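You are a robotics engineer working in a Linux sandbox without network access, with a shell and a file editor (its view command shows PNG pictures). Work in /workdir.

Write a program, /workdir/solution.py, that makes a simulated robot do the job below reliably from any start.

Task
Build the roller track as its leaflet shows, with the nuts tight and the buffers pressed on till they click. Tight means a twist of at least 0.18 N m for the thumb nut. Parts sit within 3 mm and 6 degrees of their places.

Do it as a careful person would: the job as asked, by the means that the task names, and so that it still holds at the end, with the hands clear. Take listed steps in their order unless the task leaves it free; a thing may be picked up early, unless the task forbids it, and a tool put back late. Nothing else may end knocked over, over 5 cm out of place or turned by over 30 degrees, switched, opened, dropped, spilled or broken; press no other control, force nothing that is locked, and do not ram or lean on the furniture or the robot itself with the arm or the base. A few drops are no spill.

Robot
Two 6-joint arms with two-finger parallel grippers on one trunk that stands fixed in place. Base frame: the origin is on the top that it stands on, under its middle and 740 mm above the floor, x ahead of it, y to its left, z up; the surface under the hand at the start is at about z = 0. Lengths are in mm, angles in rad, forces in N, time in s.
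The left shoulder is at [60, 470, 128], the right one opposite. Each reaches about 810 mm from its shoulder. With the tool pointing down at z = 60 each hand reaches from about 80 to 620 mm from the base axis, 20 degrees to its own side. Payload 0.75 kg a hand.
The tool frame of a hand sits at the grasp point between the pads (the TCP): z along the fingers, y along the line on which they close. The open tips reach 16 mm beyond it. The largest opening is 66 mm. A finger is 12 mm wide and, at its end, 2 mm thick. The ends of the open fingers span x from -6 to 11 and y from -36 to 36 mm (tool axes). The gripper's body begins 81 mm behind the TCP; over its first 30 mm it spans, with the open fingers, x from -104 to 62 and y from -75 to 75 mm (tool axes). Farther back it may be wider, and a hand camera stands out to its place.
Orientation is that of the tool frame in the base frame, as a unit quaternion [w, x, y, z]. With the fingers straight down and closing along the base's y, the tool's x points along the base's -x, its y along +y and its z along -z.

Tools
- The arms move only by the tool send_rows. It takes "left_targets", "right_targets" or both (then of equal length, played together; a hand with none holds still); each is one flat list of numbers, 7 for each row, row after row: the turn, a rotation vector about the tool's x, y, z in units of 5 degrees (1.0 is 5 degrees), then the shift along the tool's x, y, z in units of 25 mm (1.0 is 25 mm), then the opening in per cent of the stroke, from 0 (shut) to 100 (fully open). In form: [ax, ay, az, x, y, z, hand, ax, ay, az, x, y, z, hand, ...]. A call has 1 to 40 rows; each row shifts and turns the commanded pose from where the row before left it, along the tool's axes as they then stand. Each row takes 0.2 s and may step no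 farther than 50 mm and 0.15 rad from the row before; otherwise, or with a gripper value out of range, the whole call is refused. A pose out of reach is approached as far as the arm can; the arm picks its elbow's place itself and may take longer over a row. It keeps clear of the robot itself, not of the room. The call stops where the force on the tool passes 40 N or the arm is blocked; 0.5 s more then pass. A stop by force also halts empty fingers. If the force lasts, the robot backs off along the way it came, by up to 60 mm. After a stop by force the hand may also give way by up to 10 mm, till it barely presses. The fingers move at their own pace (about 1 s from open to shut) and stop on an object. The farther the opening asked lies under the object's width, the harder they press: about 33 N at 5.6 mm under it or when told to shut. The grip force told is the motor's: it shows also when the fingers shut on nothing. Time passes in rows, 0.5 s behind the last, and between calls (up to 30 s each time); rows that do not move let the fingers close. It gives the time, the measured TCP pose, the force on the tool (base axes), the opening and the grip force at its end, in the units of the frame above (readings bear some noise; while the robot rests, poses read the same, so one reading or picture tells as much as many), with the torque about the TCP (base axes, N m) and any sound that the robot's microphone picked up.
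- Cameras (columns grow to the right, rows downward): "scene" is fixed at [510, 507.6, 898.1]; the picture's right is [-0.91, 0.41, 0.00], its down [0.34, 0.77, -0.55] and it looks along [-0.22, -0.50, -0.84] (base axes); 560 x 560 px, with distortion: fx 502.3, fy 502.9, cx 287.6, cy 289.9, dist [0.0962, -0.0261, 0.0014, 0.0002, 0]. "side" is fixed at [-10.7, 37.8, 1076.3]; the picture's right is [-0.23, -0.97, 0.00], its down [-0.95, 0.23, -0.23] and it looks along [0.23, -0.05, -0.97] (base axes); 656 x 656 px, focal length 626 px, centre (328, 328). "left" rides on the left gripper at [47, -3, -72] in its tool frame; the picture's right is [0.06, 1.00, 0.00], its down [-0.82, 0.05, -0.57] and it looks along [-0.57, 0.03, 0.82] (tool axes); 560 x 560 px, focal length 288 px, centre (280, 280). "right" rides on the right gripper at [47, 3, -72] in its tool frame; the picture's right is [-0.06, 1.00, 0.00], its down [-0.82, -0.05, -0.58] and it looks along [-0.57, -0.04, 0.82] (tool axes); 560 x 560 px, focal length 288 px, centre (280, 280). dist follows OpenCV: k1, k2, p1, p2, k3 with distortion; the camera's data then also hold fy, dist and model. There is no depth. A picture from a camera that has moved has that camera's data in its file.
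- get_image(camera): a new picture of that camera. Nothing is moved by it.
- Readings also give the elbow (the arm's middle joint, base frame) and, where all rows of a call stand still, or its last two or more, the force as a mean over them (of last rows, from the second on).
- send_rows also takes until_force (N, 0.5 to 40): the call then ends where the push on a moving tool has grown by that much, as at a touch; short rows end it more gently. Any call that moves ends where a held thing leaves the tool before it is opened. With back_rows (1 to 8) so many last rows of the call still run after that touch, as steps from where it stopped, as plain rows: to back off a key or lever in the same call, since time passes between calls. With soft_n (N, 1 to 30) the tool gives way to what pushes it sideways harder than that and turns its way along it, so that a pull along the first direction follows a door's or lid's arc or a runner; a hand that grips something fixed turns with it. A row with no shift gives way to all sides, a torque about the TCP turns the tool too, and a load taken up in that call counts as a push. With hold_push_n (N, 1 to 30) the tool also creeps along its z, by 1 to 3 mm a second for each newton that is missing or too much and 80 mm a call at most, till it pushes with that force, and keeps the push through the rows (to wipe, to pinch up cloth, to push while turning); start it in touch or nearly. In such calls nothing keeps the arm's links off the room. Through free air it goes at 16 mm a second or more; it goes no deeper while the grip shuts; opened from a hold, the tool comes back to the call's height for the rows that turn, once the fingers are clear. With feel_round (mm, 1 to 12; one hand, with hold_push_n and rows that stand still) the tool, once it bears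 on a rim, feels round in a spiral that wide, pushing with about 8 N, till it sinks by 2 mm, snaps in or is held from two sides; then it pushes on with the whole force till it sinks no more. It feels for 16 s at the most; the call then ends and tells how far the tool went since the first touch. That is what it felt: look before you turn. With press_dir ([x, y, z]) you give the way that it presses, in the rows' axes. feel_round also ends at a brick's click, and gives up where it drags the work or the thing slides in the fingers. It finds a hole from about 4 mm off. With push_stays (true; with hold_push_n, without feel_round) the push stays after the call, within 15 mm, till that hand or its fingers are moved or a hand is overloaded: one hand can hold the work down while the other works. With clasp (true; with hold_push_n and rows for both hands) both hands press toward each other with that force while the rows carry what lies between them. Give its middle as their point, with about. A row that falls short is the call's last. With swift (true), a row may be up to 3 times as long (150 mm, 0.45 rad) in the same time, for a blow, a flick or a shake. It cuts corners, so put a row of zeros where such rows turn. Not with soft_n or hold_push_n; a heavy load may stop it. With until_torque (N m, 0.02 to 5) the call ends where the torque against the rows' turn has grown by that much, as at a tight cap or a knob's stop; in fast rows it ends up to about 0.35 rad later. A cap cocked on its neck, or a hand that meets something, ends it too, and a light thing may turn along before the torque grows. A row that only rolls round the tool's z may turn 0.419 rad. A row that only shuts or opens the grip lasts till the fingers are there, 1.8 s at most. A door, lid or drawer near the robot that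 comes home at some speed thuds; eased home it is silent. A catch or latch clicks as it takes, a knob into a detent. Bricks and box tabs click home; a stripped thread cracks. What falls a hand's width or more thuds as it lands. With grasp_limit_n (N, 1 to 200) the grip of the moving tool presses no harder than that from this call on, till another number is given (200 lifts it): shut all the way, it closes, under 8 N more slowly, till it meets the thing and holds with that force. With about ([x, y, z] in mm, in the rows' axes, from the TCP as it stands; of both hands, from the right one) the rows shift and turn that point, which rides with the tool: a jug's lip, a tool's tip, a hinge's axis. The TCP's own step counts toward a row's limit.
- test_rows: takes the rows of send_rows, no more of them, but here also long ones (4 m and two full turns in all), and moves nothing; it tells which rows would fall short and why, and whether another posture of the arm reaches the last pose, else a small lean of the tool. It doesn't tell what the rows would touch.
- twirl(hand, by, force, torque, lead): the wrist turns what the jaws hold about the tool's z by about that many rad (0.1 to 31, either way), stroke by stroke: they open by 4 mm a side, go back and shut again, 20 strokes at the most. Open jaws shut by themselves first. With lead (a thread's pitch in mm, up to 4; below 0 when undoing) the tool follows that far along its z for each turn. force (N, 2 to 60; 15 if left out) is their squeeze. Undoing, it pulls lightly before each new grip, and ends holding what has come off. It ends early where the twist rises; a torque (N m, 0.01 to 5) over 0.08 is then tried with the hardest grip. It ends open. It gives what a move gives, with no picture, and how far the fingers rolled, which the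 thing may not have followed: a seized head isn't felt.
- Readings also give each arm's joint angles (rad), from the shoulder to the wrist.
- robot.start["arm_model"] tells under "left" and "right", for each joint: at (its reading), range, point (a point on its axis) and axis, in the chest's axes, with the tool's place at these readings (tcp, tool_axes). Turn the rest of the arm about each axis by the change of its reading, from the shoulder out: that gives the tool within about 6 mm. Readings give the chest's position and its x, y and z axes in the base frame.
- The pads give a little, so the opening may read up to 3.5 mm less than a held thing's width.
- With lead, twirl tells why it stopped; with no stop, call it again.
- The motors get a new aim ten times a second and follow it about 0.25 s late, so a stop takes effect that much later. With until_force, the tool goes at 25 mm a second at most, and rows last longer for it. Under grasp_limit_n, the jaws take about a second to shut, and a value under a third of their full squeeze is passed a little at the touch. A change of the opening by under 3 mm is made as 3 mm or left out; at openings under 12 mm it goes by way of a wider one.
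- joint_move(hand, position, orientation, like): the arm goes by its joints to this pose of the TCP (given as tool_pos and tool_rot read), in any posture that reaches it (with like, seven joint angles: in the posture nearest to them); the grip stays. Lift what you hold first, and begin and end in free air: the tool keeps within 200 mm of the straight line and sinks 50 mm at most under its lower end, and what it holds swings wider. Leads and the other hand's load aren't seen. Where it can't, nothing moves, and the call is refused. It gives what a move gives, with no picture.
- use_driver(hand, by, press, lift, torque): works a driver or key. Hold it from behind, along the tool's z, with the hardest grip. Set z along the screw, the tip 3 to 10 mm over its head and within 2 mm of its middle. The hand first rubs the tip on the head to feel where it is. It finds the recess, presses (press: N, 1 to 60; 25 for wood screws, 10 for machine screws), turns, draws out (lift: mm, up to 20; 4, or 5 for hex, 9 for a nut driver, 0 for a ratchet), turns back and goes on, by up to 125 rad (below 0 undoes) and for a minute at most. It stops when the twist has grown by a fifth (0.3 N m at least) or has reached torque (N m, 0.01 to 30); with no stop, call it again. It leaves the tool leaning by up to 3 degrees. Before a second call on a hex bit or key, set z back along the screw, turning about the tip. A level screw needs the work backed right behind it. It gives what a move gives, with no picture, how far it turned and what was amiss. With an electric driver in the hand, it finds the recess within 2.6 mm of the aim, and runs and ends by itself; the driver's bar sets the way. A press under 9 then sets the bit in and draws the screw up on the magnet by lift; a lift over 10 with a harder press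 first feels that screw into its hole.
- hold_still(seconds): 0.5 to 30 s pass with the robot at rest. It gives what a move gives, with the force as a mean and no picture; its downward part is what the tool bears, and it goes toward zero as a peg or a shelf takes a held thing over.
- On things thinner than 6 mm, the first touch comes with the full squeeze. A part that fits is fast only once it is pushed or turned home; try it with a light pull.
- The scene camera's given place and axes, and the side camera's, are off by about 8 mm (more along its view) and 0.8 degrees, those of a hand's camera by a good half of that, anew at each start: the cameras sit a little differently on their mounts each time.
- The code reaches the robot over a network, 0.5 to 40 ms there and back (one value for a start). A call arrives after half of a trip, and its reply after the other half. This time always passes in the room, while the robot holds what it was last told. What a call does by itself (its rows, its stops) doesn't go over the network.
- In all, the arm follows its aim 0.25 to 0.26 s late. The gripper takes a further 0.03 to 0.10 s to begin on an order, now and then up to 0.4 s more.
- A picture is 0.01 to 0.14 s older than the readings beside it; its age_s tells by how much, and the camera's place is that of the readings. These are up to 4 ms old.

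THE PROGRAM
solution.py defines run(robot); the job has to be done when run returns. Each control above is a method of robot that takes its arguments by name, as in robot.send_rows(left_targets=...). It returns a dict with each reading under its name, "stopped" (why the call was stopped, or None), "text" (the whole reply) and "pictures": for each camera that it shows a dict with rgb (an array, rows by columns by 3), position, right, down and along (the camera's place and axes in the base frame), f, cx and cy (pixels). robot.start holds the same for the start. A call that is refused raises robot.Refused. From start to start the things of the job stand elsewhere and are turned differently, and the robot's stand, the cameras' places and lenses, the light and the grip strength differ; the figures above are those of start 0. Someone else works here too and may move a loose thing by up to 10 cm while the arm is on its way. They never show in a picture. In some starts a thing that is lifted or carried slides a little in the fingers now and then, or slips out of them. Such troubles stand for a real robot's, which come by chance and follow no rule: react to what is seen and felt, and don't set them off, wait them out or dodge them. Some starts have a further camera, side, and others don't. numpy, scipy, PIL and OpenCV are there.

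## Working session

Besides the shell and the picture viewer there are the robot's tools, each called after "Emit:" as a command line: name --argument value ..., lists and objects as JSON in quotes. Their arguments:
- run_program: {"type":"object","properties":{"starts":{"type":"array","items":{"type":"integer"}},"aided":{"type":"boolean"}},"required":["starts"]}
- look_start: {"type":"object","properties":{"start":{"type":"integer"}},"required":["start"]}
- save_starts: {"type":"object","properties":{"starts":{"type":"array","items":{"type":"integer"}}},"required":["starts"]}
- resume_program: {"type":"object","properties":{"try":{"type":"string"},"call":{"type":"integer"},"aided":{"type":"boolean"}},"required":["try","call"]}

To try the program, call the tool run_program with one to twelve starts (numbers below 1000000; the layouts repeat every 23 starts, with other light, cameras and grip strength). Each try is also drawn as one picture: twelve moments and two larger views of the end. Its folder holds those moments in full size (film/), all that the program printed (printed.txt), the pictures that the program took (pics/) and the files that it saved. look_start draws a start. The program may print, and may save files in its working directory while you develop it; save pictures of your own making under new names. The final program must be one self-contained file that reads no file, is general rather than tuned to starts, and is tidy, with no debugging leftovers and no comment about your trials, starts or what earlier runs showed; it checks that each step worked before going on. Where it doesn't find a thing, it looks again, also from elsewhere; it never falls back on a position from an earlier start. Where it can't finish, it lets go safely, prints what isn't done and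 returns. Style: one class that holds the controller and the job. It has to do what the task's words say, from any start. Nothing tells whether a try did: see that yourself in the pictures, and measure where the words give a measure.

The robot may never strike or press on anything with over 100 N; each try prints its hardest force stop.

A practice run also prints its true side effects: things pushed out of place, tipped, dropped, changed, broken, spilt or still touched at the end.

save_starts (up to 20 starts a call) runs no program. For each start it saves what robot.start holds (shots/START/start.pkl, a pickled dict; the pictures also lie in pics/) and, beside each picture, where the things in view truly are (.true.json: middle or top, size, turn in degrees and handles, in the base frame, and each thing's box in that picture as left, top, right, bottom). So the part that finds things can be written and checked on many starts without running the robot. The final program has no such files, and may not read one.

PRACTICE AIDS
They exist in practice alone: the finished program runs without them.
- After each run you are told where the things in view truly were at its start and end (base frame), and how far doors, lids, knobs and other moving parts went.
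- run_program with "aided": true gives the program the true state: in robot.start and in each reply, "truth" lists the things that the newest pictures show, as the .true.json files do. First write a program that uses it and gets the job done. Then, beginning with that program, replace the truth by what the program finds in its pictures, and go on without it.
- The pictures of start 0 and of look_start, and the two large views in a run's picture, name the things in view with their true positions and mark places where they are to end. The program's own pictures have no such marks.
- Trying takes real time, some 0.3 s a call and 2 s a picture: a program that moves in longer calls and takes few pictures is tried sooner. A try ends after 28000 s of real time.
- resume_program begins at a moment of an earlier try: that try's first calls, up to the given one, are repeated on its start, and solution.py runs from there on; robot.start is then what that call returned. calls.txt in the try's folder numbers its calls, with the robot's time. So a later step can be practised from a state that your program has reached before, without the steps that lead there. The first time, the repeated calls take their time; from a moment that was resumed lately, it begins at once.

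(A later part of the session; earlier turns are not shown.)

```bash
cd /workdir/dev; cat src/5_finding.py src/6_planning.py
```

```text
    # ---- calibration

    def look(self, hand, masked=True):
        arm = self.arms[hand]
        picture = self.robot.get_image(camera=hand)["pictures"][hand]
        view = make_view(picture, arm.camera, self.reading[hand + "_grip_width"] if masked else None, arm.wood)
        view.hand, view.joints = hand, self.joints(hand)
        view.pose = self.tool(hand) @ arm.camera
        return view

    def find_mount(self, hand):
        """Find the camera's place on the hand from the fingers' edges at two openings."""
        arm = self.arms[hand]
        pose, doubt = inv(arm.mount), arm.mount_doubt
        for gap in (STROKE, 30):
            self.send(hand, [], gap, rest=1)
            view, outline = self.look(hand, masked=False), finger_outline(self.reading[hand + "_grip_width"])
            fit = locate(view, outline, pose, doubt, tries=3000)
            fit = refine(view, outline, pose, doubt, fit.pose, rounds=((2, 0.6), (2, 0.5)))
            if fit.score > 0.7:
                pose, doubt = fit.pose, inv(inv(doubt) + 2 * fit.information)
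        arm.mount, arm.mount_doubt = inv(pose), doubt + np.diag([0.1, 0.05, 0.15, 5e-4, 5e-4, 5e-4]) ** 2
        self.adopt(self.errors)
        self.send(hand, [], STROKE, rest=1)

    def expect(self, view, frame):
        """The frame's pose in a view by the present errors, and how it changes with each of them."""
        def predict(errors):
            offsets, camera, stand = self.model(view.hand, errors)
            return (inv(stand @ forward(view.hand, view.joints + offsets) @ camera)
                    @ frame @ twist([*errors[36:38], 0, 0, 0, errors[38]]))

        pose = predict(self.errors)
        return pose, np.transpose([untwist(inv(pose) @ predict(self.errors + 1e-4 * one)) / 1e-4 for one in np.eye(39)])

    def adjust(self, views, frame):
        """Fit both arms' errors and the frame's place to all views of it. Gives their covariance."""
        prior = np.diag(([0.02, 0.015, 0.015, 0.06, 0.025, 0.06] + [1] * 6 + [1.5] * 3 + [0.007] * 3) * 2
                        + [25, 25, 0.1]) ** 2
        prior[6:12, 6:12], prior[24:30, 24:30] = self.arms["left"].mount_doubt, self.arms["right"].mount_doubt
        for settled in (False, False, True):
            information, pull = inv(prior), -inv(prior) @ self.errors
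            for view in views:
                pose, effect = self.expect(view, frame)
                miss = untwist(inv(pose) @ view.fit.pose)
                weight = inv(inv(view.fit.information + 1e-6 * np.eye(6)) + spread([0.15] * 3 + [6e-4] * 3, inv(pose)))
                weight /= max(1, settled * miss @ weight @ miss / 15)
                information += effect.T @ weight @ effect
                pull += effect.T @ weight @ miss
            self.adopt(self.errors + np.linalg.solve(information, pull))
        self.frame = frame @ twist([*self.errors[36:38], 0, 0, 0, self.errors[38]])
        return inv(information)

    def vantage(self, hand, point, yaw, pitch, roll, away):
        """A pose from which the camera sees a point, as near to the asked one as the arm reaches safely."""
        clearance, home = self.gauge(hand, STROKE), (np.array([250, -300 * SIDE[hand], 0]) - point) * (1, 1, 0)
        for back, less, rise in sorted(grid(range(0, 300, 15), range(0, 40, 8), range(0, 80, 20)),
                                       key=lambda change: change @ (1, 3, 1.5)):
            pose = turn(Z * yaw * DEG) @ turn(Y * (pitch - less) * DEG) @ turn(X * roll * DEG) @ DOWN
            pose = shift(point + home / norm(home) * back + Z * rise) @ pose @ shift(0.42 * away, 0, -0.9 * away)
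            if self.room(hand, pose) > 0.02 and clearance(self.posture(hand, pose)) > 10:
                return pose
        raise RuntimeError(f"the {hand} arm can't get a view")

    def heading(self, hand, point):
        return np.arctan2(*(point - SHOULDER[hand])[1::-1]) / DEG

    def spot_frame(self, view, error):
        """Search a whole view for the frame; error is how far off the camera's pose may be, in mm."""
        fits = []
        for guess in frame_guesses(view):
            pose = inv(view.pose) @ guess
            doubt = spread([8, 8, 0.1, 1e-3, 1e-3, 0.04], np.eye(4)) + spread([error] * 3 + [error / 170] * 3, inv(pose))
            fits.append(locate(view, FRAME, pose, doubt, tries=3000))
        return max((fit for fit in fits if fit.score > 0.72 and fit.count > 150), key=lambda fit: fit.score, default=None)

    def find_frame(self, hands, error):
        for hand, point, yaw in itertools.product(hands, ((230, -40), (200, 60), (260, -140)), (0, 40)):
            self.park(OTHER[hand])
            self.travel(hand, self.vantage(hand, np.r_[point, 40], yaw * SIDE[hand], 25, 0, 210), STROKE)
            view = self.look(hand)
            fit = self.spot_frame(view, error)
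            if fit:
                return upright(view.pose @ fit.pose)
        raise RuntimeError("the frame can't be found")

    def calibrate(self):
        """Learn each arm's true geometry from eight views of the frame. Gives the views, or None if they disagree."""
        frame = self.find_frame(("right", "left"), 5)
        views, self.errors[36:] = [], 0
        doubt = self.adjust(views, frame)
        for hand in ("right", "left"):
            self.park(OTHER[hand])
            side, middle = SIDE[hand], self.frame[:3, 3] + 40 * Z
            out = self.heading(hand, middle) * side
            for yaw, pitch, roll, away, beyond in (
                    (0, 30, 0, 200, -30), (-20, 5, 15, 130, -40), (10, 20, 25, 130, 40), (out - 60, 20, 10, 150, -70),
                    (out, 25, 0, 190, 0), (out, 0, 0, 130, -20), (out + 50, 10, -15, 140, -50),
                    (out + 50, 20, 25, 130, 30)):
                self.travel(hand, self.vantage(hand, middle + Y * beyond * side, yaw * side, pitch, roll * side, away))
                self.send(hand, [], rest=1)
                view = self.look(hand)
                pose, effect = self.expect(view, frame)
                fit = locate(view, FRAME, pose, 1.5 * effect @ doubt @ effect.T + np.diag([0.3] * 3 + [1e-3] * 3) ** 2,
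                             tries=3000)
                view.fit = refine(view, FRAME, fit.pose, 100 * np.eye(6), fit.pose, rounds=((3, 1), (2, 0.6)))
                if view.fit.score > 0.72:
                    views.append(view)
                    doubt = self.adjust(views, frame)
            if sum(view.hand == hand for view in views) < 6:
                return None
        for view in views:
            view.pose = self.tool(view.hand, view.joints) @ self.arms[view.hand].camera
        for hand, arm in self.arms.items():
            arm.wood = np.median([view.wood for view in views if view.hand == hand], 0)
        return views

    # ---- finding the parts

    def assembly(self):
        """The frame with what is fitted to it, as one shape. A roller's ends tell nothing, as it slides lengthwise."""
        return joined([(FRAME, np.eye(4))] + [(ROLLER_SIDES if "roller" in part.name else part.kind.shape, part.seat)
                                              for part in self.parts if part.done])

    def blockers(self, view, without=None, loose=False):
        """Shapes that may hide something in a view, posed in the camera's axes: all, or all but the assembly."""
        things = [(part.kind.shape, self.place(part)) for part in self.parts
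                  if part is not without and not part.lost and not (loose and part.done)]
        if not loose:
            things += [(FRAME, self.frame)] + [part.holder for part in self.parts if part.holder]
        return [(shape, inv(view.pose) @ pose) for shape, pose in things]

    def fit_part(self, view, name, pose, sigmas, without=None):
        """Fit a part near a pose that is known to these deviations along and about the base's axes."""
        kind, others = KINDS[name], self.blockers(view, without)
        if name in HOLDERS and not (without and without.holder) and pose[2, 3] < kind.rests[0][1] + 3:
            others.append((HOLDERS[name], inv(view.pose) @ pose))
        fit = (relocate if without else locate)(view, kind.shape, inv(view.pose) @ pose,
                                                spread(sigmas, inv(facing(pose))), others)
        fit.good = fit.score > 0.62 and fit.count >= 24 and colour_share(view, kind, fit.pose, others) > 0.7
        fit.evidence = hole_evidence(view, fit.pose, others) if name == "buffer" else 0.
        fit.range, fit.pose = norm(fit.pose[:3, 3]), view.pose @ fit.pose
        return fit

    def weigh(self, part, fits):
        """Add up what fits tell about a buffer's two ends, and turn it round if they speak for that."""
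        part.evidence += sum(fit.evidence * (fit.pose[:3, 2] @ part.pose[:3, 2]) for fit in fits)
        if part.evidence < 0:
            part.pose, part.evidence = part.pose @ END_OVER, -part.evidence

    def fits_there(self, kind, pose, without=None):
        """Whether a part could be at a pose without running into what is known."""
        balls = apply(pose, kind.balls[:, :3])
        return all((distance(shape, apply(inv(at), balls)) - kind.balls[:, 3]).min() > -5
                   for shape, at in self.things(without) if shape is not TRAY and (without is None or not without.holder
                                                                                   or shape is not without.holder[0]))

    def sightings(self, view, name, rests, without=None):
        """All good fits in a view of a kind of part that lies in one of these ways, and isn't something else."""
        kind, fits = KINDS[name], []
        for lying, height, size, heights in rests:
            for spot in blobs(from_above(view, kind.colour, heights)[0], size):
                pose = shift(Z * height) @ spot @ lying
                if self.on_table(pose[:3, 3]) and self.fits_there(kind, pose, without):
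                    swing = np.clip(3 / size[0], 0.02, 0.1) if size[0] > size[1] else 1e-3
                    fits.append(self.fit_part(view, name, pose, [3, 3, 0.6, 0.004, 0.004, swing], without))
        return [fit for fit in fits if fit.good]

    def on_table(self, point):
        shape, pose = self.fixtures["leaflet"]
        local = apply(inv(pose), point)
        return point[0] > -40 and point[1] < 420 and not (local[0] > -5 and abs(local[1]) < 215 and shape is LEAFLET)

    def find_leaflet(self, views):
        """Fit the leaflet's board, starting from where its white foot meets the table."""
        fits = []
        for view in views:
            white = from_above(view, "white", (0,))[0] & (MAP[..., 0] > 470) & (MAP[..., 0] < 620)
            white = cv2.morphologyEx(white.astype(np.uint8), cv2.MORPH_OPEN, np.ones((9, 2), np.uint8)) > 0
            white &= abs(MAP[..., 1] + 90) < 300
            rows = np.flatnonzero(white.any(1))
            if len(rows) > 60:
                foot = MAP[rows, white[rows].argmax(1)]
                for y in (foot[:, 1].min() + 215, foot[:, 1].max() - 215):
                    pose = shift(np.percentile(foot[:, 0], 30), y, 0) @ LEAFLET_LEAN
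                    fit = locate(view, LEAFLET, inv(view.pose) @ pose,
                                 spread([5, 10, 0.5, 0.003, 0.01, 0.04], inv(facing(pose))), self.blockers(view),
                                 tries=1500)
                    fits.append((fit.score * min(fit.count, 80) * (fit.score > 0.6), view.pose @ fit.pose))
        merit, pose = max(fits, key=lambda entry: entry[0], default=(0, None))
        if merit > 25:
            self.fixtures["leaflet"] = LEAFLET, pose

    def find_walls(self, views):
        """The walls to the right and ahead stand where the table's wood is last seen."""
        wood, covered = np.sum([from_above(view, "wood", (0,)) for view in views], 0)
        right = MAP[:, 0, 1][wood[:, 150:].sum(1) > 0.4 * covered[:, 150:].sum(1) + 20].min(initial=-550)
        ahead = MAP[0, :, 0][wood[:220].sum(0) > 0.4 * covered[:220].sum(0) + 10].max(initial=690)
        self.fixtures["walls"] = walls(right, ahead), np.eye(4)

    def glance(self, point, yaw=0, pitch=18, away=215):
        """A view from well above of the table round a point, by the hand that is nearer or is carrying something."""
        point = np.r_[point[:2], 0]
        hand = min(SIDE, key=lambda hand: (self.arms[hand].load is None, norm(point - SHOULDER[hand])))
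        self.park(OTHER[hand])
        self.travel(hand, self.vantage(hand, point, self.heading(hand, point) + yaw, pitch, 0, away),
                    None if self.arms[hand].load else STROKE)
        return self.look(hand)

    def take_stock(self, views):
        """List the parts that these views show. Tells whether they are all there."""
        self.parts = []
        self.fixtures.pop("tray", None)
        unseen = self.fixtures.pop("unseen")
        for name in sorted(KINDS, key=lambda name: -KINDS[name].rests[0][2][0]):
            fits = [fit for view in views for fit in self.sightings(view, name, KINDS[name].rests)]
            for _ in range(KINDS[name].count):
                if fits:
                    groups = [[fit for fit in fits if norm(fit.pose[:, 3] - one.pose[:, 3]) < 14] for one in fits]
                    group = max(groups, key=lambda group: sum(fit.score - 0.5 for fit in group))
                    best = max(group, key=lambda fit: fit.score * min(fit.count, 60) ** 0.3 / fit.range ** 0.2)
                    part = new_part(name, best.pose)
                    self.weigh(part, group)
                    self.parts.append(part)
                    fits = [fit for fit in fits if distance(KINDS[name].shape,
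                                                            apply(inv(best.pose), fit.pose[None, :3, 3]))[0] > 4]
        racked = [part.pose for part in self.parts if "roller" in part.name and part.pose[2, 3] > 18]
        if racked:
            self.fixtures["tray"] = TRAY, shift(*np.mean(racked, 0)[:2, 3], 0) @ facing(upright(racked[0]))
        self.fixtures["unseen"] = unseen
        return len(self.parts) == sum(kind.count for kind in KINDS.values())

    def survey(self, views):
        """Look over the table till all parts are found, from other sides where some are missing."""
        for yaw in (0, 60, -60):
            views += [self.glance(point, yaw) for point in LOOKOUTS]
            self.find_leaflet(views)
            self.find_walls(views)
            if self.take_stock(views):
                break
        del self.fixtures["unseen"]

    def search(self, part):
        """Look for a part that isn't where it was: first there, then all over the table."""
        last = part.pose[:2, 3]
        points = sorted(LOOKOUTS, key=lambda point: norm(point - last))
        for point, yaw in [(last, 0), (last, 50), *((point, yaw) for yaw in (0, -50) for point in points)]:
            view = self.glance(point, yaw)
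            fits = self.sightings(view, part.name, part.kind.rests + part.kind.falls, part)
            if point is last:
                fits.append(self.fit_part(view, part.name, part.pose, [2, 2, 2, 0.03, 0.03, 0.03], part))
            best = max((fit for fit in fits if fit.good), key=lambda fit: fit.score, default=None)
            if best:
                part.pose, part.lost, part.evidence = best.pose, False, 0.
                self.weigh(part, [best])
                if part.holder and abs(best.pose[2, 3] - part.holder[1][2, 3]) < 4:
                    part.holder = part.holder[0], best.pose
                return
        raise LookupError(f"the {part.name} can't be found")

    def find_hole(self, part):
        """Look at a buffer from several sides, till it is plain which end has the hole."""
        point = part.pose[:3, 3]
        ahead = point - min(SHOULDER.values(), key=lambda shoulder: norm(point - shoulder))
        along = (np.arctan2(*part.pose[1::-1, 2]) - np.arctan2(*ahead[1::-1])) / DEG
        for yaw in sorted((along + np.array([0, 180, 30, 210, -30, 150]) + 180) % 360 - 180, key=abs)[::2]:
            if part.evidence < 0.7:
                self.sense_part(self.glance(point, yaw, -8, 150), part)

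    def search_frame(self):
        """Look for the frame from above, all round where it was."""
        for yaw in (0, 50, -50):
            view, fits = self.glance(self.frame[:2, 3], yaw), []
            steps = sorted(grid(*[range(-100, 101, 25)] * 2, [0]), key=norm)
            for guess in [*frame_guesses(view), *(upright(self.frame) @ shift(step) for step in steps)]:
                pose = inv(view.pose) @ guess
                doubt = spread([10, 10, 0.1, 2e-4, 2e-4, 0.08], np.eye(4)) + spread([0.6] * 3 + [0.003] * 3, inv(pose))
                fit = locate(view, self.assembly(), pose, doubt, self.blockers(view, loose=True), tries=3000)
                if fit.score > 0.72 and fit.count > 100:
                    self.frame, self.frame_lost = view.pose @ fit.pose, False
                    return
        raise LookupError("the frame can't be found")

    # ---- planning

    def spot_pose(self, spot):
        return spot.pose if spot.seat is None else self.frame @ spot.seat

    def stance(self, hand, part, pose, grip):
        """The best tool pose for holding a part by a grip at a pose, with its cost; None if there is none."""
        kind, options, best = part.kind, [], None
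        plumb = part.name == "thumb nut" and pose[2, 3] > 70
        cants = RAIL_CANTS if part.name == "rail" and part.hand is None and pose[2, 3] < 20 else (0,)
        for same, cant in itertools.product(kind.alike, cants):
            tool = pose @ turn(X * cant * DEG) @ same @ inv(grip)
            lean = np.arccos(max(-tool[2, 2], -1) * 0.999999)
            if lean < (5 if plumb else 62) * DEG and self.room(hand, tool) > 0.02:
                room = min(self.room(hand, each) for each in (tool, shift(Z * kind.lift) @ tool, tool @ STANDOFF))
                if room > 0.02:
                    failed = sum(offset(tool, other.tool) < 12 for other in self.failures if other.hand == hand)
                    rolled = plumb * max(SIDE[hand] * self.posture(hand, tool)[5] + 0.5, 0)
                    options.append(((lean / 0.6) ** 2 + 0.08 / room + 1.5 * failed + 0.4 * rolled + abs(cant) / 12, tool))
        clearance = options and self.gauge(hand, kind.width + kind.play, without=(part,), alone=True)
        for cost, tool in sorted(options, key=lambda option: option[0]):
            if best and cost > best.cost - 0.2:
                break
            spare = clearance(self.posture(hand, tool))
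            if spare > 0.5:
                spare = min(spare, *(clearance(self.posture(hand, each)) - extra for each, extra in (
                    (tool @ shift(Z * -15), 0), (tool @ STANDOFF, 3), (shift(Z * kind.lift) @ tool, 2))))
            if spare > 0.5 and (best is None or cost + 2 / spare < best.cost):
                best = Record(hand=hand, grip=grip, tool=tool, cost=cost + 2 / spare)
        return best

    def stances(self, part, pose, choices):
        """For those of the choices of hand and grip that serve at a pose, the stance."""
        found = {key: self.stance(key[0], part, pose, grip) for key, grip in choices.items()}
        return {key: stance for key, stance in found.items() if stance}

    def best_stance(self, part, pose):
        found = self.stances(part, pose, {(hand, number): grip for hand in SIDE
                                          for number, (grip, _) in enumerate(grips(part.name))})
        if not found:
            raise RuntimeError(f"the {part.name} can't be reached")
        return min(found.values(), key=lambda stance: stance.cost)

    def free_spots(self, part, count=8):
        """Roomy places on the table, those that both arms reach first."""
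        points = grid(range(90, 460, 15), range(-330, 200, 15), [15])
        free = np.min([distance(shape, apply(inv(pose), points)) for shape, pose in self.things(part)], 0)
        reach = cdist(points, list(SHOULDER.values())).max(1)
        merit, spots = np.minimum(free, 70) - 0.5 * (reach - 560).clip(0), []
        for point in points[free > 30][np.argsort(-merit[free > 30])]:
            if len(spots) < count and all(norm(point - other) > 50 for other in spots):
                spots.append(point)
        return [point * (1, 1, 0) for point in spots]

    def stopovers(self, part, takers):
        """Places where a part can change hands or grips: a free slot, a spot on the table, or in the air."""
        if "roller" in part.name:
            taken = [self.place(other)[:3, 3] for other in self.parts]
            return [Record(seat=slot, air=False) for slot in SLOTS
                    if norm(taken - (self.frame @ slot)[:3, 3], axis=1).min() > 25]
        if part.name in HOLDERS:
            return [Record(seat=None, pose=shift(x, y, 190) @ ACROSS, air=True) for x, y in ((300, 0), (360, 0), (300, -80))]
        lying, height = part.kind.rests[0][:2]
        return [Record(seat=None, air=False,
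                       pose=shift(point + Z * height) @ turn(Z * (self.heading(hand, point) + 180) * DEG) @ lying)
                for point in self.free_spots(part) for hand in takers]

    def plan(self, part, seat):
        """How to take a part (stance), where to bring it next (spot) and, in the air, who takes it there (taker)."""
        kind = part.kind
        choices = {(hand, number): grip for hand in SIDE for number, (grip, _) in enumerate(grips(part.name))}
        extra = {key: grips(part.name)[key[1]][1] for key in choices}
        if part.hand:
            starts = {(part.hand, -1): Record(hand=part.hand, grip=part.grip, cost=0)}
            choices[part.hand, -1], extra[part.hand, -1] = part.grip, 0
        else:
            starts = self.stances(part, self.place(part), choices)
        ends = self.stances(part, self.frame @ seat, choices)
        plans = [Record(stance=starts[key], spot=Record(seat=seat, air=False), cost=starts[key].cost + end.cost + extra[key])
                 for key, end in ends.items() if key in starts]
        for spot in self.stopovers(part, {hand for hand, _ in ends}) if starts and ends else ():
            least = min(start.cost for start in starts.values()) + min(end.cost for end in ends.values()) + STOPOVER
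            if any(plan.cost < least + (plan.spot.seat is not seat) * 2.5 for plan in plans):
                break
            there = self.stances(part, self.spot_pose(spot), {key: choices[key] for key in {*starts, *ends}})
            for first, second in itertools.product(starts.keys() & there.keys(), ends.keys() & there.keys()):
                pair = there[first], there[second]
                if not spot.air or first[0] != second[0] and 3 < apart(*(
                        self.body(one.hand, self.posture(one.hand, one.tool), kind.width + kind.play) for one in pair)):
                    plans.append(Record(stance=starts[first], spot=spot, giver=pair[0], taker=pair[1], cost=(
                        starts[first].cost + pair[0].cost + pair[1].cost + ends[second].cost + extra[first]
                        + extra[second] + STOPOVER)))
        if not plans:
            raise RuntimeError(f"no way to bring the {part.name} to its place")
        return min(plans, key=lambda plan: plan.cost)
```

```bash
cd /workdir/dev; cat src/7_job.py src/9_end.py; cat wrapper.py harness.py show.py
```

```text
    # ---- measuring up close

    def sense_frame(self, view):
        """Measure the frame anew in a view, so that a nudge or an error of the arm doesn't count."""
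        guess, others = inv(view.pose) @ upright(self.frame), self.blockers(view, loose=True)
        for moved, enough in ((1.5, 20), (12, 50)):
            doubt = (spread([moved, moved, 0.1, 2e-4, 2e-4, moved / 150], np.eye(4))
                     + spread([0.6] * 3 + [0.003] * 3, inv(guess)))
            fit = locate(view, self.assembly(), guess, doubt, others, tries=int(450 * moved))
            if fit.score > 0.61 and fit.count >= enough:
                self.frame = view.pose @ fit.pose
                return fit
            if fit.count < 20 and moved < 5:
                return fit
        self.frame_lost = True
        raise RuntimeError("the frame isn't where it was")

    def sense_part(self, view, part):
        """Measure a part anew where it lies."""
        swing = 1e-3 if part.name == "thumb nut" else np.clip(2.5 / part.kind.shape.high.max(), 0.015, 0.06)
        fit = self.fit_part(view, part.name, self.place(part), [2, 2, 1, 0.005, 0.005, swing], part)
        if not fit.good:
            part.lost = True
            raise RuntimeError(f"the {part.name} isn't where it was")
        part.pose, part.seat = fit.pose, None
        self.weigh(part, [fit])

    def sense_grip(self, view, part):
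        """Measure how a part sits in the fingers, which squash a rubber buffer a little."""
        squash = min(1, (self.reading[part.hand + "_grip_width"] + 1.3) / part.kind.width) if part.name == "buffer" else 1
        seen = inv(self.arms[part.hand].camera) @ np.diag([1, squash, 1, 1])
        doubt = spread([1.2, 0.2, 1.2, 0.004, 0.025, 0.004], inv(part.grip) @ shift(PAD))
        fit = relocate(view, part.kind.shape, seen @ part.grip, doubt, self.blockers(view, part))
        if fit.score > 0.55 and fit.count > 15:
            part.grip = inv(seen) @ fit.pose
        return fit

    # ---- handling

    def holding(self, hand, part):
        return -4 < self.reading[hand + "_grip_width"] - part.kind.width < 2

    def check_hold(self, part):
        if not self.holding(part.hand, part):
            raise RuntimeError(f"the {part.name} slipped out")

    def grasp(self, part, stance):
        """Close the fingers on a part, after a look at it from two distances."""
        hand, kind, self.attempt = stance.hand, part.kind, stance
        hold = inv(self.place(part)) @ stance.tool
        self.travel(hand, stance.tool @ STANDOFF, kind.width + kind.play)
        for back, within in ((22, 1.2), (0, 0.8)):
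            self.sense_part(self.look(hand), part)
            if offset(stance.tool, part.pose @ hold) > 8:
                self.attempt = None
                raise RuntimeError(f"the {part.name} lies differently than planned for")
            miss = self.settle(hand, part.pose @ hold @ shift(Z * -back), within=within)
        if norm(miss) > 4:
            raise RuntimeError(f"the fingers can't get round the {part.name}")
        slip = untwist(inv(self.tool(hand) @ shift(PAD)) @ part.pose @ hold @ shift(PAD))
        self.send(hand, [], 0, rest=1, grasp_limit_n=HARD_GRIP)
        if not self.holding(hand, part):
            self.send(hand, [], kind.width + kind.play, rest=1)
            raise RuntimeError(f"the fingers missed the {part.name}")
        part.hand, self.arms[hand].load = hand, part
        part.grip = shift(PAD) @ twist(slip * (1, 0, 1, 0, 1, 0)) @ inv(shift(PAD)) @ stance.grip

    def release(self, hand, kind):
        """Open the fingers and draw them back."""
        self.arms[hand].load = None
        self.ease(hand)
        self.send(hand, [], kind.width + kind.play, rest=1)
        self.move(hand, self.tool(hand) @ STANDOFF, step=12)

    def pick(self, part, stance):
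        self.park(OTHER[stance.hand])
        self.grasp(part, stance)
        self.move(stance.hand, shift(Z * part.kind.lift) @ self.tool(stance.hand), step=8)
        self.check_hold(part)

    def hand_over(self, part, plan):
        giver, self.attempt = part.hand, plan.giver
        self.travel(giver, plan.giver.tool)
        self.check_hold(part)
        self.sense_grip(self.look(giver), part)
        part.pose, part.seat, part.hand = self.place(part), None, None
        try:
            self.grasp(part, self.taker(part, plan))
        finally:
            part.hand, part.lost = part.hand or giver, False
        self.release(giver, part.kind)
        self.park(giver)

    def taker(self, part, plan):
        return Record(hand=plan.taker.hand, grip=plan.taker.grip,
                      tool=part.pose @ inv(plan.giver.tool @ plan.giver.grip) @ plan.taker.tool)

    def aim_at(self, part, spot, height, aside=(0, 0)):
        """The tool pose that holds a part so high over a spot, and the part's foot in the tool's axes."""
        goal, now = self.spot_pose(spot), self.place(part)
        same = min(part.kind.alike, key=lambda same: offset(goal @ same, now))
        tool = shift(Z * height + goal[:3, :2] @ aside) @ goal @ same @ inv(part.grip)
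        return tool, apply(inv(goal @ same @ inv(part.grip)), goal[:3, 3] + Z * part.kind.shape.low[2])

    def height(self, part, spot):
        """How far a part is above a spot; for a long one, at its higher end."""
        pose, length = self.place(part), part.kind.shape.high[0]
        return pose[2, 3] - self.spot_pose(spot)[2, 3] + (length > 50) * 0.7 * length * abs(pose[2, 0])

    def sense_held(self, part, spot):
        """Measure a held part, and the frame if that is where it is to go."""
        self.check_hold(part)
        view, before = self.look(part.hand), (self.frame, part.grip)
        self.sense_grip(view, part)
        if spot.seat is not None:
            self.sense_frame(view)
        if offset(before[0], self.frame) > 8 or offset(before[1], part.grip) > 8:
            self.attempt = None
            raise RuntimeError(f"the {part.name} or the frame has shifted")

    def set_in(self, part, spot):
        """Bring a held part over its spot, line it up by sight and lower it; where it catches, try a little aside."""
        hand, kind = part.hand, part.kind
        stance = self.attempt = self.stance(hand, part, self.spot_pose(spot), part.grip)
        if stance is None:
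            raise RuntimeError(f"the {part.name} can't be set down as it is held")
        self.park(OTHER[hand])
        self.travel(hand, shift(Z * kind.lift) @ stance.tool)
        if spot.seat is None:
            self.sense_held(part, spot)
            self.settle(hand, *self.aim_at(part, spot, 6), within=2)
            return
        span = 0.8 * kind.shape.high[0]
        for aside in NUDGES:
            for above, within in ((8, 1.2), (3, 0.5)):
                self.sense_held(part, spot)
                self.settle(hand, *self.aim_at(part, spot, kind.depth + above, aside), within, span)
            for _ in range(2):
                self.move(hand, *self.aim_at(part, spot, max(kind.depth - 7, kind.loose - 2), aside))
                self.sense_held(part, spot)
                if self.height(part, spot) < max(kind.depth - 4, (kind.depth + kind.loose) / 2):
                    return
            self.move(hand, *self.aim_at(part, spot, kind.depth + 12))
        if part.name == "buffer":
            part.grip, part.evidence = part.grip @ END_OVER, 1.
        raise RuntimeError(f"the {part.name} won't go in")

    def lower(self, part, spot, height):
        """Lower a held part by short steps till it is down to a height or catches. Tells whether it got there."""
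        stalls = 0
        while stalls < 2 and self.height(part, spot) > height + 0.6:
            before = self.place(part)[2, 3] - self.spot_pose(spot)[2, 3]
            self.move(part.hand, *self.aim_at(part, spot, max(before - 6, height - 1.5)), step=8)
            stalls += self.place(part)[2, 3] - self.spot_pose(spot)[2, 3] > before - 1
        return self.height(part, spot) < height + 3.5

    def push_home(self, part, spot):
        """Lower a part till it rests, and make a buffer or a nut fast. Tells whether that worked."""
        if spot.seat is None:
            return self.lower(part, spot, 0)
        if part.kind.loose:
            self.lower(part, spot, part.kind.loose - 0.5)
            return self.press_on(part, spot) if part.name == "buffer" else self.screw_on(part, spot)
        for _ in range(3):
            if self.lower(part, spot, 0):
                break
            self.feel(part.hand)
            self.sense_held(part, spot)
        return True

    def press_on(self, part, spot):
        """Press harder and harder till the click is heard."""
        hand = part.hand
        for depth in range(3, 30, 3):
            if self.clicked or self.reading[hand + "_contact_force"][2] > 33:
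                break
            self.move(hand, *self.aim_at(part, spot, -depth), step=3)
        return self.clicked

    def roll_room(self, hand, part):
        """Between which angles the last joint can roll a hand that is on a nut, counted clockwise."""
        joints = self.posture(hand, shift(Z * 10) @ self.tool(hand))
        clearance = self.gauge(hand, part.kind.width + part.kind.play, without=(part,))
        ends = [SIDE[hand] * joints[5]] * 2
        for end, step in enumerate((-0.1, 0.1)):
            while (ends[end] + step) * np.sign(step) < 2.85:
                joints[5] = SIDE[hand] * (ends[end] + step)
                if clearance(joints) < 6 or self.room(hand, self.tool(hand, joints)) < 0:
                    break
                ends[end] += step
        return ends

    def screw_on(self, part, spot):
        """Run a nut down stroke by stroke with a light grip, then tighten it. Tells whether it is tight."""
        hand, kind, seated, heights = part.hand, part.kind, False, []
        first, last = self.roll_room(hand, part)
        if last - first < 1.2:
            raise RuntimeError("there is no room to turn the nut")
        for _ in range(int(75 / (last - first)) + 3):
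            heights.append(self.height(part, spot))
            if seated and heights[-1] < 2.5 and self.tighten(hand):
                return True
            if len(heights) > 25 / (last - first) and heights[-1] > kind.loose - 1:
                break
            self.send(hand, [], 0, rest=1, grasp_limit_n=RUNNING_GRIP)
            seated = self.roll(hand, last - SIDE[hand] * self.joints(hand)[5], 0.4 if heights[-1] > 2.5 else 0.2,
                               until_torque=0.11)
            part.pose, part.seat, part.hand, self.arms[hand].load = self.place(part), None, None, None
            self.send(hand, [], kind.width + kind.play, rest=1)
            self.roll(hand, first - SIDE[hand] * self.joints(hand)[5])
            self.sense_part(self.look(hand), part)
            hold = min((grip for grip, _ in grips(part.name)), key=lambda grip: grip[2, 2])
            goal = shift(part.pose[:3, 3]) @ facing(upright(self.tool(hand) @ hold)) @ inv(hold)
            self.settle(hand, shift(Z) @ goal, hold[:3, 3], within=0.8, span=1)
        return False

    def tighten(self, hand):
        """Grip hard and turn by a hair at a time till the wrist's twist is enough. Tells whether it was."""
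        self.send(hand, [], 0, rest=1, grasp_limit_n=HARD_GRIP)
        twists = [0, 0]
        while len(twists) < 22 and min(twists[-2:]) < TIGHT:
            self.roll(hand, 0.035 if twists[-1] < 0.15 else 0.015, rest=2)
            twists.append(-forward(hand, self.joints(hand))[:3, 2] @ self.reading[hand + "_wrist_torque"])
        return sorted(twists)[-3 + (len(twists) < 22)] > TIGHT - 0.04

    def leave(self, part, spot, last):
        """Push a part home, let go of it and look where it has ended. One that clicked or is tight is home."""
        hand, fast = part.hand, False
        try:
            fast = self.push_home(part, spot)
        finally:
            sink = self.place(part)[2, 3] - self.spot_pose(spot)[2, 3] if self.height(part, spot) < 4 else 0
            part.pose, part.seat, part.hand = shift(Z * -sink) @ self.place(part), None, None
            if last and part.kind.loose and (fast or self.clicked and part.name == "buffer"):
                part.seat, part.done = spot.seat, True
            self.release(hand, part.kind)
        view = self.look(hand)
        if spot.seat is not None:
            self.sense_frame(view)
        if not part.done:
            self.sense_part(view, part)
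            if last and not (fast and self.sits(part, spot.seat, part.kind.leeway, part.kind.leeway)):
                raise RuntimeError(f"the {part.name} isn't home")
        if last:
            part.seat, part.done = spot.seat, True

    def sits(self, part, seat, above, aside):
        """Whether a part stands straight in a seat, no more than so far above its place and beside it."""
        miss, pose = (inv(self.frame @ seat) @ self.place(part)), self.place(part)
        tilt = abs(pose[2, 0]) if "roller" in part.name else norm(miss[2, :2])
        return norm(miss[:2, 3]) < aside and -aside < miss[2, 3] < above and tilt < 2 * aside * DEG

    # ---- the steps

    def recover(self, part):
        """After a mishap, see what the hands still hold and get the empty ones clear."""
        if self.attempt:
            self.failures.append(self.attempt)
        part.mishaps, self.attempt = part.mishaps + 1, None
        if part.hand and not self.holding(part.hand, part):
            self.arms[part.hand].load = None
            part.pose, part.seat, part.hand, part.lost = self.place(part), None, None, True
        for hand, arm in self.arms.items():
            if arm.load is None and self.tool(hand)[2, 3] < 130:
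                with contextlib.suppress(*self.mishaps):
                    self.move(hand, self.tool(hand) @ shift(Z * -35), step=10)

    def advance(self, part, seat):
        """Bring a part to its seat, or to a stop on the way there."""
        kind = part.kind
        if self.frame_lost:
            self.search_frame()
        if part.lost:
            self.search(part)
        if part.hand is None and (self.sits(part, seat, kind.depth, 6) if kind.loose
                                  else part.mishaps % 3 and self.sits(part, seat, kind.depth - 1, kind.leeway)):
            stance = self.best_stance(part, self.place(part))
            self.park(OTHER[stance.hand])
            self.grasp(part, stance)
            return self.leave(part, Record(seat=seat), True)
        if part.name == "buffer" and part.hand is None:
            self.find_hole(part)
        plan, self.clicked = self.plan(part, seat), False
        if part.hand is None:
            self.pick(part, plan.stance)
        if plan.spot.air:
            return self.hand_over(part, plan)
        self.set_in(part, plan.spot)
        return self.leave(part, plan.spot, plan.spot.seat is seat)

    def choose(self, name, seat):
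        """The part for a seat: one that is in a hand, lost or at the seat already, or else the nearest."""
        def rank(part):
            away = norm((self.place(part) - self.frame @ seat)[:, 3])
            return part.hand is None, not part.lost, away > 30, part.mishaps // 2, away

        if all(part.done for part in self.parts if part.name == name):
            self.parts.append(new_part(name, shift(*LOOKOUTS.mean(0), 0)))
            self.parts[-1].lost, self.parts[-1].holder = True, None
        return min((part for part in self.parts if part.name == name and not part.done), key=rank)

    def mount(self, name, seat):
        """Fill a seat with a part of this name, trying anew after each mishap."""
        for _ in range(14):
            part = self.choose(name, seat)
            try:
                self.advance(part, seat)
                self.attempt = None
            except self.mishaps as mishap:
                print(f"trying again: {mishap}")
                self.recover(part)
            if part.done:
                return
        raise RuntimeError(f"a {name} couldn't be fitted")

    def prepare(self):
        for hand in ("right", "left"):
            self.park(hand)
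            self.find_mount(hand)
        views = self.calibrate() or self.calibrate()
        if views is None:
            raise RuntimeError("the arms can't be calibrated")
        self.survey(views)

    def put_aside(self, part):
        """Lay a held part down on a free patch of the table."""
        for point, angle in itertools.product(self.free_spots(part), range(0, 360, 45)):
            lying, height = (part.kind.falls + part.kind.rests)[0][:2]
            spot = Record(seat=None, pose=shift(point + Z * height) @ turn(Z * angle * DEG) @ lying)
            if part.hand and self.fits_there(part.kind, spot.pose) and self.stance(part.hand, part, spot.pose, part.grip):
                with contextlib.suppress(*self.mishaps):
                    self.set_in(part, spot)
                    self.leave(part, spot, False)

    def finish(self):
        """Let go of everything, raise the hands and tell what is left to do."""
        for hand, arm in self.arms.items():
            if arm.load:
                self.put_aside(arm.load)
            with contextlib.suppress(*self.mishaps):
                self.park(hand)
        for name, kind in KINDS.items():
            missing = kind.count - sum(part.done for part in self.parts if part.name == name)
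            if missing:
                print(f"not done: {missing} x {name}")

    def build(self):
        try:
            if not self.parts:
                self.prepare()
            for name, seats in STEPS.items():
                for seat in sorted(seats, key=lambda seat: (self.frame @ seat)[1, 3]):
                    if not any(part.done and np.allclose(part.seat, seat) for part in self.parts):
                        self.mount(name, seat)
        except (LookupError, *self.mishaps) as trouble:
            print(f"giving up: {trouble}")
        self.finish()

def run(robot):
    TrackBuilder(robot).build()
import sys; sys.path.insert(0,'/workdir/dev')
from harness import *
def run(robot):
    b=Dev(Proxy(robot))
    try:
        import json
        r=json.load(open('/workdir/dev/resume.json'))
        if r and robot.start['time']>0:
            b.restore(pickle.load(open(f'/workdir/runs/{r[0]}/ck/{r[1]}.pkl','rb')));b.robot.n=r[1]
        b.build();b.checkpoint('end')
    except Exception: log(traceback.format_exc());b.checkpoint('failed');print('failed')
"""Development wrapper: logs, overlays, checkpoints."""
import pickle,time,os,sys,traceback,glob
import numpy as np, cv2
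import main
from main import *
np.set_printoptions(linewidth=200,suppress=True,precision=2)
LOG=open('log.txt','w',buffering=1)
def log(*a): print(*a,file=LOG)
def six(T): return (untwist(T)*[1,1,1,57.3,57.3,57.3]).round(1)
class Proxy:
    def __init__(s,r): s.r=r;s.n=0;s.start=r.start;s.Refused=r.Refused;s.last=None;s.truth=r.start.get('truth');s.t0=time.time()
    def __getattr__(s,name):
        f=getattr(s.r,name)
        def g(**k):
            s.n+=1;o=f(**k)
            if name=='get_image': s.last=o['pictures'][k['camera']];s.truth=o.get('truth')
            else:
                extra=[l for l in o['text'].split('\n') if l and not l.startswith(('left_','right_','time:','chest','left joints allow','right joints allow','stops so far','stopped in'))]
                if extra or o.get('stopped'): log(f'  [{s.n}] {name}',{a:b for a,b in k.items() if 'targets' not in a},'STOPPED' if o.get('stopped') else '',o.get('stopped') or '',extra)
            return o
        return g
def draw(view,items,rgb,k=1):
    im=np.clip(cv2.resize(rgb[:,:,::-1],None,fx=k,fy=k,interpolation=cv2.INTER_CUBIC)*1.3,0,255).astype(np.uint8)
    for j,(s,T,others) in enumerate(items):
        e=visible_edges(view,s,T,others);t=e.normals[:,::-1]*[1,-1]
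        for a,b in zip((e.pixels+.5)*k-.5,t): cv2.line(im,tuple(np.rint((a-b*1.2)*16).astype(int)),tuple(np.rint((a+b*1.2)*16).astype(int)),[(0,0,255),(0,255,0),(255,0,255),(255,255,0)][j%4],1,cv2.LINE_AA,4)
    return im
class Dev(TrackBuilder):
    def state(s):
        d={k:v for k,v in s.__dict__.items() if k not in('robot','mishaps')};d['reading']={k:v for k,v in s.reading.items() if k not in('pictures','truth')}
        d['fixtures']={k:(next((n for n in('TRAY','LEAFLET','ROBOT') if getattr(main,n) is sh),sh),p) for k,(sh,p) in s.fixtures.items()}
        memo={}
        def light(p):
            if id(p) not in memo: memo[id(p)]=Record(**{**p.__dict__,'kind':None,'holder':p.holder and p.holder[1].tolist()})
            return memo[id(p)]
        d['parts']=[light(p) for p in s.parts];d['arms']={h:Record(**{**a.__dict__,'load':a.load and light(a.load)}) for h,a in s.arms.items()}
        return d
    def restore(s,d):
        s.__dict__.update(d);s.fixtures={k:(getattr(main,sh) if isinstance(sh,str) else sh,p) for k,(sh,p) in s.fixtures.items()}
        for sh,_ in s.fixtures.values(): sh.__dict__.setdefault('fillet',None)
        for p in s.parts: p.__dict__.update({**dict(lost=False,mishaps=0,evidence=0.),**p.__dict__});p.kind=KINDS[p.name];p.holder=p.holder and (HOLDERS[p.name],np.array(p.holder))
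    def checkpoint(s,tag=''):
        os.makedirs('ck',exist_ok=True);pickle.dump(s.state(),open(f'ck/{s.robot.n}.pkl','wb'));log(f'== checkpoint {s.robot.n} t={s.reading["time"]} real={time.time()-s.robot.t0:.0f} cpu={time.process_time():.0f}',tag)
    def look(s,hand,masked=True):
        v=super().look(hand,masked);v.n=s.robot.n;os.makedirs('v',exist_ok=True);p=s.robot.last
        pickle.dump(dict(png=cv2.imencode('.jpg',p['rgb'],[cv2.IMWRITE_JPEG_QUALITY,98,cv2.IMWRITE_JPEG_SAMPLING_FACTOR,cv2.IMWRITE_JPEG_SAMPLING_FACTOR_444])[1],f=p['f'],cx=p['cx'],cy=p['cy'],hand=hand,joints=v.joints,pose=v.pose,gap=s.reading[hand+'_grip_width'] if masked else None,state=s.state(),truth=s.robot.truth),open(f'v/{v.n}.pkl','wb'))
        return v
    def _n(s): return f'[{s.robot.n}]'
    def sense_frame(s,view):
        a=s.frame;f=super().sense_frame(view);log(f'    {s._n()} frame {f.score:.2f}/{f.count} d',six(inv(a)@s.frame));return f
    def sense_grip(s,view,part):
        a=part.grip;f=super().sense_grip(view,part);log(f'    {s._n()} grip {f.score:.2f}/{f.count} d',six(part.grip@inv(a)),'w',s.reading[part.hand+'_grip_width'],'in frame',(inv(s.frame)@s.place(part))[:3,3].round(1));return f
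    def fit_part(s,view,name,pose,sigmas,without=None):
        f=super().fit_part(view,name,pose,sigmas,without)
        if without is not None: log(f'    {s._n()} part {f.score:.2f}/{f.count} {f.good} d',six(inv(facing(pose)@inv(pose)@f.pose@inv(facing(pose)))@np.eye(4))*-1)
        return f
    def settle(s,hand,target,point=PAD,within=.45,span=20):
        n=s.robot.n;m=super().settle(hand,target,point,within,span);log(f'    {s._n()} settle {s.robot.n-n}x miss',m.round(1),'rot',six(inv(s.tool(hand))@target)[3:],'F',s.reading[hand+'_contact_force']);return m
    def recover(s,part):
        log('  !! mishap',s._n(),traceback.format_exc(limit=0).strip(),[f'{f.name}:{f.lineno}' for f in traceback.extract_tb(sys.exc_info()[2]) if 'main.py' in f.filename]);super().recover(part)
    def press_on(s,part,spot):
        r=super().press_on(part,spot);log(f'    {s._n()} press',r,'F',s.reading[part.hand+'_contact_force'],'h',round(s.height(part,spot),1));return r
    def push_home(s,part,spot):
        h=part.hand;r=super().push_home(part,spot);log(f'    {s._n()} home',r,'F',s.reading[h+'_contact_force'],'h',round(s.height(part,spot),1));return r
    def lower(s,part,spot,height):
        r=super().lower(part,spot,height);log(f'    {s._n()} lower',r,'F',s.reading[part.hand+'_contact_force'],'h',round(s.height(part,spot),1));return r
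    def roll_room(s,hand,part):
        r=super().roll_room(hand,part);log(f'    {s._n()} roll room',np.round(r,1));return r
    def roll(s,hand,angle,step=.4,**k):
        r=super().roll(hand,angle,step,**k)
        if k: log(f'    {s._n()} roll {angle:.2f}',r,'twist %.2f lag %.3f'%(-forward(hand,s.joints(hand))[:3,2]@s.reading[hand+'_wrist_torque'],SIDE[hand]*(s.arms[hand].aim-s.joints(hand))[5]),'w',s.reading[hand+'_grip_width'],'nut z',[round(float(s.place(p)[2,3]),1) for p in s.parts if p.name=='thumb nut' and not p.done and s.place(p)[2,3]>60])
        return r
    def finish(s):
        log('FINISH',traceback.format_exc() if sys.exc_info()[0] else '',[p.name for p in s.parts if not p.done]);super().finish()
    def sits(s,part,seat,above,aside):
        r=super().sits(part,seat,above,aside)
        if r or norm((s.frame@seat-s.place(part))[:3,3])<40: log(f'    {s._n()} SITS {part.name}',r,(inv(s.frame@seat)@s.place(part))[:3,3].round(1))
        return r
    def plan(s,part,seat):
        s.checkpoint(part.name);p=super().plan(part,seat);log(f'  plan {part.name} at {s.place(part)[:3,3].round()} {p.stance.hand} cost {p.cost:.1f} tilt {np.arccos(-p.stance.grip[2,2]*.99999)/DEG:.0f}','direct' if p.spot.seat is seat else f'via {s.spot_pose(p.spot)[:3,3].round()}');return p
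def load_view(run,n,b=None):
    d=pickle.load(open(f'/workdir/runs/{run}/v/{n}.pkl','rb'));rgb=cv2.imdecode(d['png'],1)
    own=b is None
    if own: b=Dev.__new__(Dev);b.restore(d['state'])
    v=make_view(dict(rgb=rgb,f=d['f'],cx=d['cx'],cy=d['cy']),b.arms[d['hand']].camera,d['gap'],getattr(b.arms[d['hand']],'wood',None));v.rgb=rgb;v.hand=d['hand'];v.joints=d['joints'];v.n=n;v.truth=d['truth']
    v.pose=b.tool(v.hand,v.joints)@b.arms[v.hand].camera
    return v,b
def load_ck(run,n):
    b=Dev.__new__(Dev);b.restore(pickle.load(open(f'/workdir/runs/{run}/ck/{n}.pkl','rb')));return b
def compare(b,truth):
    out=[]
    for t in truth:
        c=[b.frame[:3,3]+38*Z] if t['name']=='track frame' else [b.place(p)[:3,3] for p in b.parts if p.name in t['name']]
        d=min((x-t['centre'] for x in c),key=norm,default=None);out.append(f"{t['name'].split()[-1]}{d.round(1) if d is not None else None}")
    return ' '.join(out)
"""show.py run n n ... : overlays of frame and parts on saved views"""
from harness import *
run=sys.argv[1];ims=[];k=float(os.environ.get('K',.9));crop=os.environ.get('C')
for n in map(int,sys.argv[2:]):
    v,b=load_view(run,n);back=inv(v.pose);items=[(FRAME,back@b.frame,[x for x in b.blockers(v) if x[0] is not FRAME])] if b.frame is not None else []
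    items+=[(p.kind.shape,back@b.place(p),b.blockers(v,p)) for p in b.parts]
    im=draw(v,items if not os.environ.get('RAW') else [],v.rgb,k)
    if crop: x0,y0,x1,y1=(int(float(c)*k) for c in crop.split(','));im=im[y0:y1,x0:x1].copy()
    cv2.putText(im,str(n),(4,16),0,.5,(255,255,0),1);ims.append(im)
w=max(1,1600//ims[0].shape[1]);ims+=[ims[0]*0]*(-len(ims)%w if len(ims)>w else 0)
cv2.imwrite('/tmp/a.png',np.vstack([np.hstack(ims[i:i+w]) for i in range(0,len(ims),w)]))
```

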